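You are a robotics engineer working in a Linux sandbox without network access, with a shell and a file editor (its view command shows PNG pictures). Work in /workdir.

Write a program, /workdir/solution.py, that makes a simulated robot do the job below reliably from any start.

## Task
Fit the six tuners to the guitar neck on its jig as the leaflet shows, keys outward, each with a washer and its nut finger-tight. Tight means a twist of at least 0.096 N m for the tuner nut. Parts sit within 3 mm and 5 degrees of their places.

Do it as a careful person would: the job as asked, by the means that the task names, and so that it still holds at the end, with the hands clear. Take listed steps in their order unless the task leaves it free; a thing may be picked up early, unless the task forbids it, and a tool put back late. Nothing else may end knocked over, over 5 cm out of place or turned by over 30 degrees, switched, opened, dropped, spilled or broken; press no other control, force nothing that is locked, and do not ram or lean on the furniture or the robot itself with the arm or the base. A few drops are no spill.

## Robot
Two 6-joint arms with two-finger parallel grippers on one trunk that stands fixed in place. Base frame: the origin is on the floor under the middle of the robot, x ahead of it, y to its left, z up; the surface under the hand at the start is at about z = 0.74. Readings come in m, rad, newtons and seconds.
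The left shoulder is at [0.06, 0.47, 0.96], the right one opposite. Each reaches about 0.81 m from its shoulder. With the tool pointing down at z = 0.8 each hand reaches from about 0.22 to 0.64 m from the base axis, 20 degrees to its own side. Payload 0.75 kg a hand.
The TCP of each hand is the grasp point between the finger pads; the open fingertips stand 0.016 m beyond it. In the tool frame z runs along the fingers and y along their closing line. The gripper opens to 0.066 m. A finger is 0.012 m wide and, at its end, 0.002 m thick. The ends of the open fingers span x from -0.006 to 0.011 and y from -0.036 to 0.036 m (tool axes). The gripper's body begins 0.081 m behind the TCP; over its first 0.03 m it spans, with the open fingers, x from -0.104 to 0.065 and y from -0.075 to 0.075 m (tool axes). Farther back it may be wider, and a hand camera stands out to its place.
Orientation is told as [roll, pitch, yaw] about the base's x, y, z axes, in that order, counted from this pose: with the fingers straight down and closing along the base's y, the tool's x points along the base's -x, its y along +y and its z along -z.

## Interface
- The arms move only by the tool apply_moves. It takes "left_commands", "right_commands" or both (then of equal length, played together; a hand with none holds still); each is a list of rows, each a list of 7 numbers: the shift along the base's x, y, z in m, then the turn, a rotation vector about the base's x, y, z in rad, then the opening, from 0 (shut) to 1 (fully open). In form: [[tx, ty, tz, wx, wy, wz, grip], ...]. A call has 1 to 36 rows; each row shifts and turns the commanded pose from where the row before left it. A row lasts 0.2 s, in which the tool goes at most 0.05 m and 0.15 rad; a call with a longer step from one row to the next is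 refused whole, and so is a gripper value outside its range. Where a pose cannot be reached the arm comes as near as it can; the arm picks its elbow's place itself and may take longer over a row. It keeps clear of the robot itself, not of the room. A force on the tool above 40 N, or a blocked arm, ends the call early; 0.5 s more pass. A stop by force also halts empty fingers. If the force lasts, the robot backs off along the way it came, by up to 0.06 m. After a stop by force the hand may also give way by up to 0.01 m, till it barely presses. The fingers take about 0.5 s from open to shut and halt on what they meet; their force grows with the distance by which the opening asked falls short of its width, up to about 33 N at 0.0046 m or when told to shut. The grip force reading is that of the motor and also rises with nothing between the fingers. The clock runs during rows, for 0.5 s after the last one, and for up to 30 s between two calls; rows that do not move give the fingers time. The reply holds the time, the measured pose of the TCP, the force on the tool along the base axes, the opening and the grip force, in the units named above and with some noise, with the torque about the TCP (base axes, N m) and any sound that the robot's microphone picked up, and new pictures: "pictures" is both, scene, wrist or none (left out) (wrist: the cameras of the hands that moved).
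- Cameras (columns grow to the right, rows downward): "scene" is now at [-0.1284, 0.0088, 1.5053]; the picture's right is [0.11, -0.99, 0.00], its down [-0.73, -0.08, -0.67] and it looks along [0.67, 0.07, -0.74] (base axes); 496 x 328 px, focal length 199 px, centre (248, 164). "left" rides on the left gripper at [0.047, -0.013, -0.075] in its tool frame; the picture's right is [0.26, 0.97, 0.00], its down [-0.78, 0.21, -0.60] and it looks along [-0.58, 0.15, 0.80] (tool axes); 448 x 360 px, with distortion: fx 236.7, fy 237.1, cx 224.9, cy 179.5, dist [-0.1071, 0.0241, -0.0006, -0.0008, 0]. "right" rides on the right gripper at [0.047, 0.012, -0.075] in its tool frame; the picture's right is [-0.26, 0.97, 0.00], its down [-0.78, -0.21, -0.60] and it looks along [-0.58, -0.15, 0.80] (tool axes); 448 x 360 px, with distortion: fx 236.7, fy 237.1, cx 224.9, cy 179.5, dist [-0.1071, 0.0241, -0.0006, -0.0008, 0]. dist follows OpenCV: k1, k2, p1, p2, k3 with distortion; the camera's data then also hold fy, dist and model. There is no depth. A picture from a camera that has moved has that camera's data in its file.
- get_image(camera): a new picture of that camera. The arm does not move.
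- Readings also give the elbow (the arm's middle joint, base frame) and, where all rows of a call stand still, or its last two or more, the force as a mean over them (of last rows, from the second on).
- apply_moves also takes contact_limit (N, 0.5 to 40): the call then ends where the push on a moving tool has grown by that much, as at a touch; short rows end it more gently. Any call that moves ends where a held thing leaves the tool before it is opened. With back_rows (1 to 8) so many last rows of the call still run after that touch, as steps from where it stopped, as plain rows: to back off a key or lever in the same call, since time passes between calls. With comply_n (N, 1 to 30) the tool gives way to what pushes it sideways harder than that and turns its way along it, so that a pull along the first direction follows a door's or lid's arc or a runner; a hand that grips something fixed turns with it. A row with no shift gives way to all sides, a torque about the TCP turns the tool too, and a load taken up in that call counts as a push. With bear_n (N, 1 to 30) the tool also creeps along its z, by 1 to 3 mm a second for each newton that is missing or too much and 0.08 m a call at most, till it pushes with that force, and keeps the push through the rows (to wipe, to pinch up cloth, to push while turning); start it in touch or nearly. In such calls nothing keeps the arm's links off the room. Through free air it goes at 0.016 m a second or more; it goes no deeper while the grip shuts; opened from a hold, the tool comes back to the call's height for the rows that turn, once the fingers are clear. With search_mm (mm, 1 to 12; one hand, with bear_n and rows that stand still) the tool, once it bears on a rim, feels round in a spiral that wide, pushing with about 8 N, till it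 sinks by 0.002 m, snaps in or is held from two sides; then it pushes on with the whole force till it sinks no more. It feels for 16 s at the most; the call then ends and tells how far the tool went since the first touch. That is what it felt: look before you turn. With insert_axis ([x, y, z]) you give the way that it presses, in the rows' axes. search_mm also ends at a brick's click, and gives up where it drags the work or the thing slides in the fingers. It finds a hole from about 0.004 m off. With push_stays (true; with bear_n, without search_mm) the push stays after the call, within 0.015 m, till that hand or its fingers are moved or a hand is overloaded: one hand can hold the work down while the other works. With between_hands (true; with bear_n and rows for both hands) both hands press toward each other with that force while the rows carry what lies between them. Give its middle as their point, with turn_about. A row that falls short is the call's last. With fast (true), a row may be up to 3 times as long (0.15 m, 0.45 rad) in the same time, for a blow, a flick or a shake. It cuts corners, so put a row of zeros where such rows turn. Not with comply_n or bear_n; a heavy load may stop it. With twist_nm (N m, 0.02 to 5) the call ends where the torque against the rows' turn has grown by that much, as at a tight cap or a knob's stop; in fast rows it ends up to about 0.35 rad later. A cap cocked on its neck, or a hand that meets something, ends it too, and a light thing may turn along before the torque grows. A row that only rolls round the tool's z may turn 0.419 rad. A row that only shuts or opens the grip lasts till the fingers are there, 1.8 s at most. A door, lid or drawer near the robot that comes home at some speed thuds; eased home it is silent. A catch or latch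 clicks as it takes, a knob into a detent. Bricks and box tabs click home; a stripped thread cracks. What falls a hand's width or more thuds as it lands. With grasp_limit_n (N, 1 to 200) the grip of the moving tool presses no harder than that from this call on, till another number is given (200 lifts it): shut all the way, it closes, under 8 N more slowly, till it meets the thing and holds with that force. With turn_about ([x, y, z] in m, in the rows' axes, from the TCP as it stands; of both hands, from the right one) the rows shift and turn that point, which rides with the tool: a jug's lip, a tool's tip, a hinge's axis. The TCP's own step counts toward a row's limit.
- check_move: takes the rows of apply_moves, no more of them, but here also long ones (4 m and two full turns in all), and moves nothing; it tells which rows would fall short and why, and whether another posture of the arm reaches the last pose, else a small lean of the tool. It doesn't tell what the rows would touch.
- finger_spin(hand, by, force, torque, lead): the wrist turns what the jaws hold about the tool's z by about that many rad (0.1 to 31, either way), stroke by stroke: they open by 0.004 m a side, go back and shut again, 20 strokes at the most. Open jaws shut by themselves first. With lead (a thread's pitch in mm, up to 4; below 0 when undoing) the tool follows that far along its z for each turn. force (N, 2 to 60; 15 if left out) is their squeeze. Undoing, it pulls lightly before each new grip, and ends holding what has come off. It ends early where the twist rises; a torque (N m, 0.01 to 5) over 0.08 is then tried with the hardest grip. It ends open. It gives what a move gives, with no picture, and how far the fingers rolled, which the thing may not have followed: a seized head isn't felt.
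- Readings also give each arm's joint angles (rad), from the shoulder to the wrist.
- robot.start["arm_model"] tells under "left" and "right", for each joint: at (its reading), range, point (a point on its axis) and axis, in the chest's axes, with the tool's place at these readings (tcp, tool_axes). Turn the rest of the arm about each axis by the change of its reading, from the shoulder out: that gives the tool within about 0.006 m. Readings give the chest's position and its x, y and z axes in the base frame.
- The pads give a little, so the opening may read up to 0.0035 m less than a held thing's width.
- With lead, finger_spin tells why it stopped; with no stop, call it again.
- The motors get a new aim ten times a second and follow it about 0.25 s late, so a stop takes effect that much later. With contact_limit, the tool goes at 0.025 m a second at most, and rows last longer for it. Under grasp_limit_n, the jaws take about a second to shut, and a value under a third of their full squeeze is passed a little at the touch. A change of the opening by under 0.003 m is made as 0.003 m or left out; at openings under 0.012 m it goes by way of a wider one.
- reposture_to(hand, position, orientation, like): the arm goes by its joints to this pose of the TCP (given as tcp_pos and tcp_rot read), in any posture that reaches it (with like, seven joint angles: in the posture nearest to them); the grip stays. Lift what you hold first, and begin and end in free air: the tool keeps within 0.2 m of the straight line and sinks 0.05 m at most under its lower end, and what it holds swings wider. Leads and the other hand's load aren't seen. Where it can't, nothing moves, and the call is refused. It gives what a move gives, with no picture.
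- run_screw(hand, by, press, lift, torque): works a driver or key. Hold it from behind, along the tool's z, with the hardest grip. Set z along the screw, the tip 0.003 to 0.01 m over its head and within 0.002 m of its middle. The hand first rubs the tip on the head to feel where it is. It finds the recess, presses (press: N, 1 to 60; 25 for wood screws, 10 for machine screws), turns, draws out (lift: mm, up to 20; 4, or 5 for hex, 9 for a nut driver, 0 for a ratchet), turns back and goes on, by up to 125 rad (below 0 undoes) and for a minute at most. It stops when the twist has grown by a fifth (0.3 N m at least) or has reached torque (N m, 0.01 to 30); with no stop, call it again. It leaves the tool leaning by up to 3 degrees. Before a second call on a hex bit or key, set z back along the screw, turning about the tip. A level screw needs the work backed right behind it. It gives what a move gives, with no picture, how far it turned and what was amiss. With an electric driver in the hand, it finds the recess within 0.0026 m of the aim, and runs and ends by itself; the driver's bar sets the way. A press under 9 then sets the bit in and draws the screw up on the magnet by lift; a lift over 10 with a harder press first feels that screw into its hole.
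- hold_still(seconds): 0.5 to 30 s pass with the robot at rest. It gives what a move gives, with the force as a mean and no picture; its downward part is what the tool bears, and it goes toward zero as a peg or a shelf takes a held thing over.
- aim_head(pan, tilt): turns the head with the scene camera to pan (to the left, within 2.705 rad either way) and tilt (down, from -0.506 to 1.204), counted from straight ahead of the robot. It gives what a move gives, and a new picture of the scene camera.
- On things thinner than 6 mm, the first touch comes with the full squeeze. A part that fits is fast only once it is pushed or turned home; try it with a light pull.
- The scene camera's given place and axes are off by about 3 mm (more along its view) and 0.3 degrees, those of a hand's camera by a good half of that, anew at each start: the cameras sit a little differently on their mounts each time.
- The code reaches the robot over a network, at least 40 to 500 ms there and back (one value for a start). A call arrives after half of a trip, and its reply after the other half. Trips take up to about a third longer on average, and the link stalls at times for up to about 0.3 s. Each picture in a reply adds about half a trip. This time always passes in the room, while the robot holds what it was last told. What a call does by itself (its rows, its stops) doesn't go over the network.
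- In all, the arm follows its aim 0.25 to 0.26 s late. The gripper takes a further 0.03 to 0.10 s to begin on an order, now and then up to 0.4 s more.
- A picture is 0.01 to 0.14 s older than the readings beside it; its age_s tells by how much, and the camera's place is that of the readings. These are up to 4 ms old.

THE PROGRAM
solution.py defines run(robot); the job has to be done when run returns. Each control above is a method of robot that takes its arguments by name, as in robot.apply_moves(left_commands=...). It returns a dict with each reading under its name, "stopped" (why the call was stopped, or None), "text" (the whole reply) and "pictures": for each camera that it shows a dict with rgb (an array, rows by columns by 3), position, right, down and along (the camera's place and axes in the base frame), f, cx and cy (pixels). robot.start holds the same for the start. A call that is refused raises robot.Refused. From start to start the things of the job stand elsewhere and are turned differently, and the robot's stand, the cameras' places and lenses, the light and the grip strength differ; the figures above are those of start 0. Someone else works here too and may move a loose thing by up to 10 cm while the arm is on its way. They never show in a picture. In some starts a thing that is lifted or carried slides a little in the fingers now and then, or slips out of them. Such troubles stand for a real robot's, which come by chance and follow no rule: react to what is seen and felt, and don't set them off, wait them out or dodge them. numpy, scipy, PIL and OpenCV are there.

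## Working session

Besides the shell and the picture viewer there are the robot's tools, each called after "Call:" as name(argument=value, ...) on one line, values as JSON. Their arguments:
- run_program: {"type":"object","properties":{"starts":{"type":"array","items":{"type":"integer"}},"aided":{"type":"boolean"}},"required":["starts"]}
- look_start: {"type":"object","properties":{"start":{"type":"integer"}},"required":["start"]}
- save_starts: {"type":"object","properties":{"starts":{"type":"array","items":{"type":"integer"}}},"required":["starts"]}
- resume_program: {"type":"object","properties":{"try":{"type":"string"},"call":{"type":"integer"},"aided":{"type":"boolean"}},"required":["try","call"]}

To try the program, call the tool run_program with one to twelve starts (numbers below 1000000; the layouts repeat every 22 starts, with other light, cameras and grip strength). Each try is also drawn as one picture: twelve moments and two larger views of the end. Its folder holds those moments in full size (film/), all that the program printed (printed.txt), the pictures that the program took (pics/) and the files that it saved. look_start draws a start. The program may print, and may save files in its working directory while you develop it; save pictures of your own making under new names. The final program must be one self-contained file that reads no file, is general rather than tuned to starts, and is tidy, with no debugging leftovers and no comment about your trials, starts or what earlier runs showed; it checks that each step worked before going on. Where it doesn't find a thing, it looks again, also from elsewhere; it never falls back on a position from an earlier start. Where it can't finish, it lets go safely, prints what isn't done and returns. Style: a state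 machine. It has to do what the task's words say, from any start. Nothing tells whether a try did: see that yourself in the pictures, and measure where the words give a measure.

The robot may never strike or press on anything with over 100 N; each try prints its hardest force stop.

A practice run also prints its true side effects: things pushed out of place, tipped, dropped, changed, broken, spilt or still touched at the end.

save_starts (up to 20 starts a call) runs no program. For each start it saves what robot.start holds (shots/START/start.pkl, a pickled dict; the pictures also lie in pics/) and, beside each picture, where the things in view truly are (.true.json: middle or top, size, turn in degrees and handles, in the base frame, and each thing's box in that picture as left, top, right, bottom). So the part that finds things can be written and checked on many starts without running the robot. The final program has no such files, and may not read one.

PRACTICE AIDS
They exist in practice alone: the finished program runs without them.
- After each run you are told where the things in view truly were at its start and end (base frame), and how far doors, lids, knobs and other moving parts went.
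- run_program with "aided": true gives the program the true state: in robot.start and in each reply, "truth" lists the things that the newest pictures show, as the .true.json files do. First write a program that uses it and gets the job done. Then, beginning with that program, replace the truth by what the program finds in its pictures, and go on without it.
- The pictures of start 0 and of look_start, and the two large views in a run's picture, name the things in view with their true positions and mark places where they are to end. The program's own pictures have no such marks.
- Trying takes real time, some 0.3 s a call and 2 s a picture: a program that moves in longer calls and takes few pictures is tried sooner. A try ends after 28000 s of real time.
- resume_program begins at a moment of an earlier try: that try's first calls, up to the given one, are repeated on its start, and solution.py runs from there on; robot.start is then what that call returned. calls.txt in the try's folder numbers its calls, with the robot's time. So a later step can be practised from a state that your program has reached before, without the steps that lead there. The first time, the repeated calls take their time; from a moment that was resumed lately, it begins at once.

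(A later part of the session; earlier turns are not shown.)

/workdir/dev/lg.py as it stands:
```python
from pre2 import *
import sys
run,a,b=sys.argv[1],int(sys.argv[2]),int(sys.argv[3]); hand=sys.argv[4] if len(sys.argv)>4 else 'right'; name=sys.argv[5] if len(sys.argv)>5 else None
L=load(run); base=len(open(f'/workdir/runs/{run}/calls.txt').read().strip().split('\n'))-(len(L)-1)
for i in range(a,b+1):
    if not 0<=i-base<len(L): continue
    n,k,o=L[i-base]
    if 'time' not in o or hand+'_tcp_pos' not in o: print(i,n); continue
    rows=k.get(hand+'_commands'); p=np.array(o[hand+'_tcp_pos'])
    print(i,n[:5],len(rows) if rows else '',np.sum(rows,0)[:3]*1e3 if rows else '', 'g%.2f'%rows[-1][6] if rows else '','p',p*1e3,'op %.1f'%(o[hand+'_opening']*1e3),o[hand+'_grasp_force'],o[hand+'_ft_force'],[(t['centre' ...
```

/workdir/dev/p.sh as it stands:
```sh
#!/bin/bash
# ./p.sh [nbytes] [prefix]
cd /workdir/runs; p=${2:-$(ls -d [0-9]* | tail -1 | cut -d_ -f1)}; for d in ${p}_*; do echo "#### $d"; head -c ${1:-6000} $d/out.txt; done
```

```bash
cd /workdir/dev && python3 lg.py 034_start7 474 530 right | cut -c1-130
```

```text
474 get_image
475 apply 3 [  5.1  -6.9 -16. ] g0.45 p [ 457.6 -242.3  775.8] op 30.7 0.1 [1.4, 1.8, 3.7] []
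476 apply 1 [1.7 8.2 2.6] g0.45 p [ 456.2 -241.5  774.5] op 30.7 0.1 [-9.1, -5.6, 2.0] []
477 apply 1 [ 1.5 -0.2  0.2] g0.45 p [ 457.1 -240.7  774.5] op 30.7 0.0 [-9.2, -5.5, 1.8] []
478 apply 1 [0. 0. 0.] g0.00 p [ 458.6 -239.6  774. ] op 17.0 6.0 [-1.6, -1.7, 2.5] []
479 apply 1 [0. 0. 0.] g0.00 p [ 457.9 -239.9  774.2] op 16.7 13.6 [-7.4, -4.9, 2.7] []
480 hold_    p [ 458.1 -239.7  774.2] op 16.7 13.5 [-6.8, -4.6, 1.5] []
481 apply 1 [0. 0. 0.] g0.45 p [ 458.  -239.7  774.2] op 29.8 0.0 [-7.3, -4.9, 2.6] []
482 apply 1 [ 2.7 -3.9  1. ] g0.45 p [ 458.6 -240.   775.1] op 29.8 0.1 [-9.9, -4.2, 2.3] []
483 apply 1 [0. 0. 0.] g0.00 p [ 459.5 -240.5  775.2] op 16.4 13.1 [-6.9, -2.6, 1.1] []
484 get_image
485 apply 1 [0. 0. 0.] g0.45 p [ 459.2 -240.8  775.2] op 30.4 0.0 [-6.7, -3.2, 1.6] []
486 apply 1 [-6.6  4.5  5.4] g0.45 p [ 457.1 -239.3  775. ] op 30.4 0.0 [7.8, 3.6, -3.3] []
487 apply 1 [ 0.8 -2.4 -1.6] g0.45 p [ 456.1 -239.7  774. ] op 30.4 0.0 [8.2, 4.5, -1.8] []
488 apply 1 [0. 0. 0.] g0.00 p [ 455.3 -240.2  772.5] op 17.4 6.1 [5.9, 3.5, -1.0] []
489 apply 1 [0. 0. 0.] g0.00 p [ 455.2 -240.3  772.6] op 17.0 13.6 [6.1, 3.6, 0.1] []
490 hold_    p [ 455.2 -240.3  772.7] op 17.0 13.5 [5.8, 4.1, -0.5] []
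491 apply 1 [0. 0. 0.] g0.45 p [ 455.1 -241.3  772.5] op 30.1 0.0 [2.4, 0.6, -3.2] []
492 apply 1 [ 2.4  4.7 -0.9] g0.45 p [ 457.1 -239.8  775.7] op 30.1 0.0 [-6.8, -3.9, 0.4] []
493 apply 1 [-2.7 -2.2 -0.5] g0.45 p [ 458.4 -238.7  775.5] op 30.1 0.2 [5.3, 4.1, -0.4] []
494 apply 1 [ 1.5 -4.3  0.8] g0.45 p [ 457.1 -239.6  774.5] op 30.1 0.2 [7.1, 5.1, -3.7] []
495 apply 1 [0. 0. 0.] g0.00 p [ 455.9 -241.1  772.9] op 17.0 13.1 [7.8, 5.3, -1.0] []
496 apply 1 [0. 0. 0.] g0.45 p [ 455.5 -241.7  773. ] op 30.1 0.0 [4.6, 3.5, -4.0] []
497 apply 1 [ 0.7  7.5 -2. ] g0.45 p [ 455.9 -238.6  774.6] op 30.1 0.0 [-6.7, -5.3, 1.0] []
498 apply 1 [ 2.9 -4.8 -0.2] g0.45 p [ 457.7 -238.1  775.9] op 30.1 0.1 [-8.6, -4.0, 2.1] []
499 apply 1 [-2.9 -2.2  0.8] g0.45 p [ 458.3 -238.7  776. ] op 30.1 0.2 [4.7, 3.1, -1.2] []
500 apply 1 [-2.7  2.7 -0.4] g0.45 p [ 457.4 -239.6  774.5] op 30.1 0.0 [7.2, 3.2, -1.0] []
501 apply 1 [-1.1  1.1  1.6] g0.45 p [ 454.9 -239.6  773. ] op 30.1 0.1 [8.9, 3.9, -3.6] []
502 apply 1 [ 6.2 -2.7 -2.1] g0.45 p [ 455.9 -240.   773.8] op 30.1 0.0 [-8.0, -3.6, 0.0] []
503 apply 1 [-0.7  2.6  0.4] g0.45 p [ 457.2 -239.2  775.1] op 30.1 0.0 [-6.7, -4.9, 1.0] []
504 apply 1 [0. 0. 0.] g0.00 p [ 458.5 -238.9  776.7] op 17.4 5.1 [-4.8, -3.4, 2.3] []
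505 apply 1 [0. 0. 0.] g0.00 p [ 459.3 -238.5  776.7] op 17.0 13.3 [-2.1, -1.5, 1.9] []
506 hold_    p [ 459.3 -238.4  776.7] op 17.0 14.0 [-1.1, -1.1, 1.7] []
507 apply 1 [0. 0. 0.] g0.45 p [ 459.  -238.6  776.7] op 29.8 0.0 [-5.3, -3.5, 1.2] []
508 apply 1 [-1.9 -5.7  1.2] g0.45 p [ 457.6 -239.4  775.2] op 29.8 0.2 [6.5, 5.4, -2.2] []
509 apply 1 [ 0.1 -1.4  0.1] g0.45 p [ 457.3 -241.1  775. ] op 29.8 0.0 [6.9, 5.2, -3.0] []
510 apply 1 [0. 0. 0.] g0.00 p [ 457.4 -242.6  773.8] op 17.0 13.8 [8.9, 6.0, 0.2] []
511 apply 1 [0. 0. 0.] g0.45 p [ 457.5 -243.3  773.6] op 30.1 0.1 [3.7, 2.4, -3.1] []
512 apply 1 [-3.6  7.7 17.5] g0.45 p [ 455.5 -238.9  787.4] op 30.1 0.0 [10.4, 5.2, -4.0] []
513 get_image
514 apply 2 [  9.1  -6.7 -19.3] g0.45 p [ 460.  -243.2  776.5] op 30.1 0.1 [-8.6, -4.1, 3.2] []
515 apply 1 [-7.6  2.8 -2.3] g0.45 p [ 459.9 -242.   774.3] op 30.1 0.0 [4.9, 2.3, 1.1] []
516 apply 1 [ 1.5 -4.3  0.6] g0.45 p [ 459.  -242.1  773.8] op 30.1 0.0 [5.0, 4.5, -1.0] []
517 apply 1 [ 0.  -0.9  0.1] g0.45 p [ 457.6 -243.   773.1] op 30.1 0.1 [6.3, 2.4, -1.6] []
518 apply 1 [ 3.   1.3 -2.7] g0.45 p [ 457.8 -243.4  773. ] op 30.1 0.1 [-7.8, -3.3, 2.7] []
519 apply 1 [-1.1  2.8  0. ] g0.45 p [ 457.9 -243.4  772.9] op 30.1 0.1 [-8.2, -5.0, 2.5] []
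520 apply 1 [-0.2  1.   0. ] g0.45 p [ 458.3 -243.1  772.6] op 30.1 0.0 [-9.6, -5.5, 2.9] []
521 apply 1 [0. 0. 0.] g0.00 p [ 459.5 -241.8  772.1] op 17.7 5.9 [-7.6, -4.7, 2.9] []
522 apply 1 [0. 0. 0.] g0.00 p [ 459.5 -241.   772.2] op 17.0 13.4 [-6.7, -3.4, 2.6] []
523 hold_    p [ 459.5 -241.   772.2] op 17.0 13.3 [-6.0, -3.0, 2.4] []
524 apply 1 [0. 0. 0.] g0.45 p [ 459.6 -240.9  772.2] op 30.1 0.0 [-5.6, -2.7, 2.3] []
525 apply 1 [ 2.9 -3.9  6.2] g0.45 p [ 457.7 -243.6  772.2] op 30.1 0.1 [-6.3, -3.0, -1.9] []
526 apply 1 [-2.   4.9  0. ] g0.45 p [ 458.2 -243.6  772.7] op 30.1 0.0 [-5.1, -3.7, -1.3] []
527 apply 1 [ 0.   0.7 -0.8] g0.45 p [ 458.4 -243.3  772.9] op 30.1 0.1 [-3.6, -2.4, 0.5] []
528 apply 1 [-0.1  0.4 -1.9] g0.45 p [ 458.8 -242.6  772.9] op 30.1 0.1 [-6.0, -4.1, 1.4] []
529 apply 1 [0. 0. 0.] g0.00 p [ 459.4 -241.9  773. ] op 16.7 13.2 [-5.2, -2.8, 0.8] []
530 get_image
```

```bash
cd /workdir/dev; ls; wc -l src/*; cat b.sh q.sh
```

```text
a1.py
a10.py
a11.py
a12.py
a2.py
a3.py
a4.py
a5.py
a6.py
a7.py
a8.py
a9.py
arm0.py
b.sh
b1.py
c1.py
c10.py
c11.py
c12.py
c13.py
c14.py
c15.py
c16.py
c2.py
c3.py
c4.py
c5.py
c6.py
c7.py
c8.py
c9.py
d1.py
d10.py
d11.py
d12.py
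d2.py
d3.py
d4.py
d5.py
d6.py
d7.py
d8.py
d9.py
devtail.py
e1.py
e2.py
e3.py
e4.py
e5.py
e6.py
e7.py
e8.py
e9.py
f1.py
f2.py
f3.py
f4.py
f5.py
g1.py
geo.py
h1.py
kin.py
lay.pkl
lay.py
lg.py
main.py
main2.py
mont.py
mv.py
n1.py
n2.py
n3.py
n4.py
p.sh
par.py
plot.py
poses.pkl
pre.py
pre2.py
q.sh
r1.py
r2.py
r3.py
s1.py
s2.py
s3.py
src
vis0.py
w1.py
w1v.py
w2.py
w3.py
w4.py
w5.py
w6.py
w7.py
w8.py
w9.py
xlib.py
  164 src/00_base.py
   47 src/05_gripper.py
  209 src/10_hand.py
  188 src/20_view.py
  102 src/30_fingers_plate.py
  105 src/40_tuner.py
   29 src/45_neck.py
   74 src/50_board.py
   42 src/60_room.py
  179 src/70_job.py
  167 src/71_tuners.py
  110 src/72_neck.py
  107 src/74_rings.py
  108 src/76_nuts.py
    0 src/90_run.py
 1631 total
#!/bin/bash
# ./b.sh [-r run call] files...
cd /workdir/dev; R=""
if [ "$1" = "-r" ]; then R=$(python3 -c "
import base64;print('import base64\nRESUME=(%d,base64.b64decode(%r))'%($3,base64.b64encode(open('/workdir/runs/$2/ck/$3.pkl','rb').read()).decode()))"); shift 3; fi
(cat src/*.py devtail.py; echo "$R"; cat "$@") > ../solution.py; python3 -m py_compile ../solution.py
#!/bin/bash
/workdir/dev/p.sh ${1:-9000} $2 | sed -E 's/([0-9]\.[0-9]{3})[0-9]+/\1/g; s/  +/ /g; s/\[ /[/g'
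```

```bash
cd /workdir/dev; cat src/00_base.py src/05_gripper.py src/10_hand.py
```

```text
"""Fit six tuners, washers and nuts to a guitar neck on its jig."""

import cv2
import numpy as np
from scipy.ndimage import map_coordinates
from scipy.optimize import least_squares
from scipy.spatial import ConvexHull
from scipy.spatial.transform import Rotation

MM = 0.001
DEG = np.pi / 180
UP = np.array([0.0, 0.0, 1.0])
TABLE = 0.74


class Trouble(Exception):
    """A step could not be carried out."""


class Lost(Trouble):
    """The part is no longer between the fingers."""


# ---------------------------------------------------------------- geometry

def norm(v, axis=None):
    return np.linalg.norm(v, axis=axis)


def unit(v):
    return v / np.maximum(np.linalg.norm(v, axis=-1, keepdims=True), 1e-12)


def wrap(angle, period=2 * np.pi):
    return (angle + period / 2) % period - period / 2


def rot_z(a):
    c, s = np.cos(a), np.sin(a)
    return np.array([[c, -s, 0], [s, c, 0], [0, 0, 1.0]])


def rot_y(a):
    c, s = np.cos(a), np.sin(a)
    return np.array([[c, 0, s], [0, 1.0, 0], [-s, 0, c]])


def rot(vector):
    return cv2.Rodrigues(np.asarray(vector, float))[0]


def rotvec(matrix):
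    return Rotation.from_matrix(matrix).as_rotvec()


def frame(R=np.eye(3), p=(0, 0, 0)):
    T = np.eye(4)
    T[:3, :3], T[:3, 3] = R, p
    return T


def flat(p, yaw=0.0):
    return frame(rot_z(yaw), p)


def inverse(T):
    return frame(T[:3, :3].T, -T[:3, :3].T @ T[:3, 3])


def place(T, points):
    return np.asarray(points, float) @ T[:3, :3].T + T[:3, 3]


def moved(T, shift):
    T = T.copy()
    T[..., :3, 3] += shift
    return T


def raised(T, height):
    return moved(T, UP * height)


def turned(T, R, about):
    return frame(R @ T[:3, :3], about + R @ (T[:3, 3] - about))


def yaw_of(T):
    return np.arctan2(T[1, 0], T[0, 0])


def heading(T):
    """A tool pose's yaw, whatever its lean."""
    return np.arctan2(-T[0, 1], T[1, 1])


def tilt_of(T):
    return np.arccos(np.clip(T[2, 2], -1, 1))


def angle_between(A, B):
    return norm(rotvec(A[:3, :3] @ B[:3, :3].T))


def between(start, goal, step=0.02):
    """Poses along the straight line from start to goal, the start left out."""
    shift, turn = goal[:3, 3] - start[:3, 3], rotvec(goal[:3, :3] @ start[:3, :3].T)
    count = int(max(norm(shift) / step, norm(turn) / 0.1) + 0.99)
    return [frame(rot(turn * k) @ start[:3, :3], start[:3, 3] + shift * k) for k in np.arange(1, count + 1) / max(count, 1)]


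def attitude(yaw, lean):
    """Tool axes; a positive lean turns the hand camera towards looking straight down."""
    return rot_z(yaw) @ rot_y(np.pi + lean)


def tool_at(point, R, held=(0, 0, 0)):
    """The tool pose with axes R that puts the tool-frame point `held` at `point`."""
    return frame(R, np.asarray(point) - R @ np.asarray(held, float))


def rectangle(x0, x1, y0, y1):
    return np.array([[x0, y0], [x1, y0], [x1, y1], [x0, y1]])


def circle(centre, radius, count):
    """Points, tangents and outward normals round a level circle."""
    angles = np.arange(count) * 2 * np.pi / count
    normals = np.c_[np.cos(angles), np.sin(angles), np.zeros(count)]
    return np.asarray(centre) + normals * radius, np.cross(UP, normals), normals


def polygon(corners, z, spacing, trim=0.12):
    """Points, tangents and outward normals along an anticlockwise polygon at the level z."""
    corners = np.c_[np.asarray(corners, float), np.full(len(corners), z)]
    points, tangents = [], []
    for a, b in zip(corners, np.roll(corners, -1, 0)):
        ks = np.linspace(trim, 1 - trim, max(int(norm(b - a) / spacing), 2))[:, None]
        points.append(a + (b - a) * ks)
        tangents.append(np.tile(unit(b - a), (len(ks), 1)))
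    tangents = np.vstack(tangents)
    return np.vstack(points), tangents, np.cross(tangents, UP)


def joined(parts):
    return [np.vstack(column) for column in zip(*parts)]


def prism(corners, z0, z1):
    return np.array([[x, y, z] for x, y in np.asarray(corners)[:, :2] for z in (z0, z1)])


def cylinder(radius, z0, z1):
    return prism(circle((0, 0, 0), radius, 12)[0], z0, z1)


def lattice(xs, ys, zs):
    return np.stack(np.meshgrid(xs, ys, zs, indexing="ij"), -1).reshape(-1, 3)


def steps(low, high, step):
    return np.linspace(low, high, int(np.ceil((high - low) / step)) + 1)


# ---------------------------------------------------------------- the gripper's shape (tool frame)

TIP_X, TIP_Z = (-0.0025, 0.0094), 0.0152
PAD = np.array([0.0034, 0, 0.0092])
FULL_OPENING, FULL_GRIP = 0.066, 200
HAND_BODY = [prism(rectangle(-0.035, 0.035, -0.080, 0.080), -0.2, -0.060),
             prism(rectangle(0.030, 0.067, -0.040, 0.040), -0.105, -0.075),
             prism(rectangle(-0.110, -0.030, -0.040, 0.040), -0.145, -0.092)]


def tips_at(point, yaw, lean):
    """The tool pose with the pads either side of the upright through the point, and the fingers' lowest corner level with it."""
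    return tool_at(point + UP * 0.006 * (np.cos(lean) + abs(np.sin(lean))), attitude(yaw, lean), PAD)


def finger_hull(side, opening):
    half = opening / 2
    corners = []
    for back, low, high, thick in ((0, 0, 0, 0.003), (0.02, -0.0072, 0.0035, 0.0115), (0.045, -0.0165, 0.011, 0.024),
                                   (0.066, -0.0245, 0.019, 0.045)):
        corners += [[x, side * (half + y), TIP_Z - back]
                    for x in (TIP_X[0] + low, TIP_X[1] + high) for y in (0.109 * back, thick)]
    return np.array(corners)


class Shape:
    """The gripper at one opening, as convex solids."""

    def __init__(self, opening):
        solids = [finger_hull(-1, opening), finger_hull(1, opening), *HAND_BODY]
        self.corners = np.vstack(solids)
        self.faces = [np.unique(ConvexHull(solid).equations.round(6), axis=0) for solid in solids]

    def lowest(self, T):
        return place(T, self.corners)[:, 2].min()

    def clearance(self, T, points):
        """The least gap to the table and to the given points; negative where they overlap."""
        local = place(inverse(T), points)
        local = local[(np.abs(local - [-0.02, 0, -0.09]) < [0.105, 0.095, 0.125]).all(1)]
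        gaps = [(local @ faces[:, :3].T + faces[:, 3]).max(1).min(initial=0.015) for faces in self.faces]
        return min(self.lowest(T) - TABLE, *gaps)


OPEN_HAND = Shape(FULL_OPENING)


# ---------------------------------------------------------------- arms

UPPER_ARM, FOREARM, WRIST_TO_TCP = 0.30594, 0.300, 0.1997
CREEP = 0.07
STAND_FRONT, STAND_TOP = 0.167, 0.824
LEAFLET_SIZE, LEAFLET_SLOPE = (0.21, 0.265), 0.45
CLEAR_LEVEL = TABLE + 0.075


class Hand:
    """One arm: its kinematics, its calibration and moves that allow for joint friction.

    `joints` are the angles as the motors read them; poses are true ones, with the calibration
    applied. `slack` is how far each joint's aim is ahead of the joint.
    """

    def __init__(self, robot, name):
        self.robot, self.name = robot, name
        start = robot.start
        self.shoulder = np.add(start["arm_model"][name]["point"][1], start["chest position"])
        self.offsets, self.shift, self.tip = np.zeros(6), np.zeros(3), np.zeros(3)
        self.slack = np.zeros(6)
        self.grip = 1.0
        self.leaflet = None
        self.note(start)
        self.given_mount = inverse(self.forward(self.joints)) @ camera_pose(start["pictures"][name])
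        self.mount = self.given_mount

    def forward(self, q):
        upper = rot_z(q[0]) @ rot_y(q[1])
        fore = upper @ rot_y(q[2])
        R = fore @ rot_z(q[3]) @ rot_y(q[4]) @ rot_z(q[5])
        return frame(R, self.shoulder + UPPER_ARM * upper[:, 2] + FOREARM * fore[:, 2] + WRIST_TO_TCP * R[:, 2])

    def backward(self, T):
        """The joint angles for a pose, or for each of a stack of poses."""
        x, y, z = np.moveaxis(T[..., :3, 3] - WRIST_TO_TCP * T[..., :3, 2] - self.shoulder, -1, 0)
        elbow = np.arccos(np.clip((x * x + y * y + z * z - UPPER_ARM ** 2 - FOREARM ** 2) / (2 * UPPER_ARM * FOREARM), -1, 1))
        waist = np.arctan2(y, x)
        lift = np.arctan2(np.hypot(x, y), z) - np.arctan2(FOREARM * np.sin(elbow), UPPER_ARM + FOREARM * np.cos(elbow))
        fore = Rotation.from_euler("ZY", np.stack([waist, lift + elbow], -1).reshape(-1, 2)).inv().as_matrix()
        M = fore.reshape(T[..., :3, :3].shape) @ T[..., :3, :3]
        return np.stack([waist, lift, elbow, np.arctan2(M[..., 1, 2], M[..., 0, 2]), np.arccos(np.clip(M[..., 2, 2], -1, 1)),
                         np.arctan2(M[..., 2, 1], -M[..., 2, 0])], -1)

    def jacobian(self, q):
        upper = rot_z(q[0]) @ rot_y(q[1])
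        fore = upper @ rot_y(q[2])
        T = self.forward(q)
        elbow = self.shoulder + UPPER_ARM * upper[:, 2]
        wrist = elbow + FOREARM * fore[:, 2]
        axes = np.array([UP, upper[:, 1], upper[:, 1], fore[:, 2], (fore @ rot_z(q[3]))[:, 1], T[:3, 2]])
        arms = T[:3, 3] - np.array([self.shoulder, self.shoulder, elbow, wrist, wrist, wrist])
        return np.vstack([np.cross(axes, arms).T, axes.T])

    def pose_at(self, q):
        return moved(self.forward(q + self.offsets), self.shift) @ flat(self.tip)

    def joints_for(self, T):
        return self.backward(moved(T @ flat(-self.tip), -self.shift)) - self.offsets

    @property
    def pose(self):
        return self.pose_at(self.joints)

    def margin(self, T):
        """How far (roughly in rad) a pose, or each of a stack, lies inside the arm's range."""
        waist, lift, elbow, twist, bend, roll = np.moveaxis(self.joints_for(T), -1, 0)
        span = UPPER_ARM * np.sin(lift) + FOREARM * np.sin(lift + elbow)
        return np.min([elbow - 0.42, (1.4 - lift) * 2, (span - 0.2) * 8, 2.95 - np.abs(roll), 1.9 - np.abs(twist),
                       bend - 0.27, 2.05 - bend, 1.0 - waist * np.sign(self.shoulder[1])], axis=0)

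    def friction(self, q):
        return np.array([6.3, 6.0 + 9.5 * np.sin(max(q[1], 0)), 8.3, 2.2, 2.2, 5.2]) * 0.001

    def aim_for(self, q, slack):
        """The commanded pose that holds the joints at q against gravity."""
        span = UPPER_ARM * np.sin(q[1]) + FOREARM * np.sin(q[1] + q[2])
        return self.forward(q + slack + [0, -0.045 * span, 0, 0, 0, 0])

    def note(self, reply):
        R = Rotation.from_euler("xyz", reply[self.name + "_tcp_rot"]).as_matrix() @ rot_y(np.pi)
        self.joints = self.backward(frame(R, reply[self.name + "_tcp_pos"]))
        self.opening = reply[self.name + "_opening"]
        self.reply = reply
        return reply

    def send(self, rows, **options):
        rows = np.array(rows, float)
        rows[:, :6] = np.diff(np.round(np.cumsum(rows[:, :6], 0), 4), axis=0, prepend=0)
        for first in range(0, len(rows), 36):
            chunk = rows[first:first + 36].tolist()
            reply = self.note(self.robot.apply_moves(**{self.name + "_commands": chunk}, **options))
            if reply["stopped"]:
                self.slack = np.zeros(6)
                if "left the tool" in reply["stopped"]:
                    raise Lost("a part slipped out of the fingers")
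                break
        return reply

    def rows_through(self, poses, pace=1.0, since=None):
        """Rows that take the tool through the poses, with each joint's friction taken up ahead.

        While something holds the tool back, the rows must go on from the pose last asked for, `since`.
        """
        q, rows = self.joints if since is None else self.joints_for(since), []
        aim = self.aim_for(q, self.slack)
        for T in poses:
            target = self.joints_for(T)
            limit = self.friction(target) * 0.9
            self.slack = np.clip(self.slack + 6 * (target - q), -limit, limit)
            new = self.aim_for(target, self.slack)
            shift, turn = new[:3, 3] - aim[:3, 3], rotvec(new[:3, :3] @ aim[:3, :3].T)
            parts = int(max(norm(shift) / (0.045 * pace), norm(turn) / (0.145 * pace))) + 1
            rows += [[*shift / parts, *turn / parts, self.grip]] * parts
            q, aim = target, new
        return rows

    def follow(self, poses, pace=1.0, since=None, **options):
        return self.send(self.rows_through(poses, pace, since), **options)

    def go(self, goal, step=0.02, **options):
        """Go to the goal in a straight line."""
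        return self.follow(between(self.pose, goal, step) or [goal], **options)

    def allows(self, T):
        """Whether the robot would let the tool go from here to the pose."""
        aim, new = self.aim_for(self.joints, self.slack), self.aim_for(self.joints_for(T), 0)
        row = [*(new - aim)[:3, 3], *rotvec(new[:3, :3] @ aim[:3, :3].T), self.grip]
        return "short" not in self.robot.check_move(**{self.name + "_commands": [np.round(row, 4).tolist()]})["text"]

    def swing(self, start, goal):
        """Poses from start to goal: the wrist goes straight and the hand's joints turn evenly."""
        a, b = self.joints_for(start), self.joints_for(goal)
        wrists = [T[:3, 3] - WRIST_TO_TCP * T[:3, 2] for T in (start, goal)]
        count = int(max(norm(goal[:3, 3] - start[:3, 3]) / 0.035, (norm((b - a)[3:]) + abs(b[0] - a[0])) / 0.125)) + 1
        poses = []
        for k in np.arange(1, count + 1) / count:
            T = self.pose_at(a + (b - a) * k)
            T[:3, 3] = wrists[0] + (wrists[1] - wrists[0]) * k + WRIST_TO_TCP * T[:3, 2]
            T[2, 3] = start[2, 3] + (goal[2, 3] - start[2, 3]) * k
            poses.append(T)
        return poses

    def keep_off(self, T, height):
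        """The pose lifted over the height and over the robot's stand, and drawn back from the leaflet."""
        T = raised(T, max(height - OPEN_HAND.lowest(T), 0))
        if self.leaflet is not None:
            x, y, z = place(inverse(self.leaflet) @ T, OPEN_HAND.corners).T
            depth = (x - LEAFLET_SLOPE * z + 0.02)[(np.abs(y) < LEAFLET_SIZE[0] + 0.03) & (z < LEAFLET_SIZE[1] + 0.03)]
            T = moved(T, -self.leaflet[:3, 0] * depth.max(initial=0))
        x, _, z = place(T, OPEN_HAND.corners).T
        return raised(T, (STAND_TOP + 0.02 - z[x < STAND_FRONT + 0.02]).max(initial=0))

    def travel(self, goal, height=CLEAR_LEVEL, **options):
        """Rise until the gripper is over the height, cross over and come down on the goal."""
        here = self.pose
        top, over = self.keep_off(here, height), self.keep_off(goal, height)
        poses = between(here, top) + [self.keep_off(T, height) for T in self.swing(top, over)] + between(over, goal, 0.012)
        return self.follow(poses, **options)

    def nudge(self, shift, held=(0, 0, 0), **options):
        """One small straight step, sized so that the tool-frame point `held` moves by `shift` in spite of friction."""
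        q, J = self.joints, self.jacobian(self.joints)
        to_joints, limit = np.linalg.inv(J)[:, :3], self.friction(q) * 0.92
        to_point = J[:3] + np.cross(J[3:].T, self.pose[:3, :3] @ held).T

        def motion(step):
            lead = self.slack + to_joints @ step
            return lead - np.clip(lead, -limit, limit) * (1 - CREEP)

        step = np.array(shift, float)
        for _ in range(80):
            step += 0.6 * (shift - to_point @ motion(step))
        step = np.round(step * min(1, 0.03 / max(norm(step), 1e-9)), 4)
        lead, expected = self.slack + to_joints @ step, motion(step)
        reply = self.send([[*step, 0, 0, 0, self.grip]], **options)
        if not reply["stopped"]:
            self.slack = np.clip(lead - 0.65 * expected - 0.35 * (self.joints - q), -limit, limit)
        return reply

    def error(self, goal, held):
        return place(goal, held) - place(self.pose, held)

    def settle(self, goal, held=(0, 0, 0), across=0.4 * MM, height=0.8 * MM, angle=0.7 * DEG, tries=14):
        """Bring the tool-frame point `held` to where the goal pose has it."""
        for _ in range(3):
            if angle_between(goal, self.pose) > angle:
                self.go(goal)
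        for _ in range(tries):
            e = self.error(goal, held)
            if norm(e[:2]) < across and abs(e[2]) < height:
                return True
            if abs(e[2]) < height / 2:
                e[2] = 0
            self.nudge(e * 0.9, held)
        return False

    def set_opening(self, width, **options):
        self.grip = float(np.clip(width / FULL_OPENING, 0, 1))
        return self.send([[0, 0, 0, 0, 0, 0, self.grip]], **options)

    def look(self):
        """A picture from the hand camera, with the camera's calibrated pose."""
        picture = self.robot.get_image(camera=self.name)["pictures"][self.name]
        self.joints = self.backward(camera_pose(picture) @ inverse(self.given_mount))
        return View(picture, self)
```

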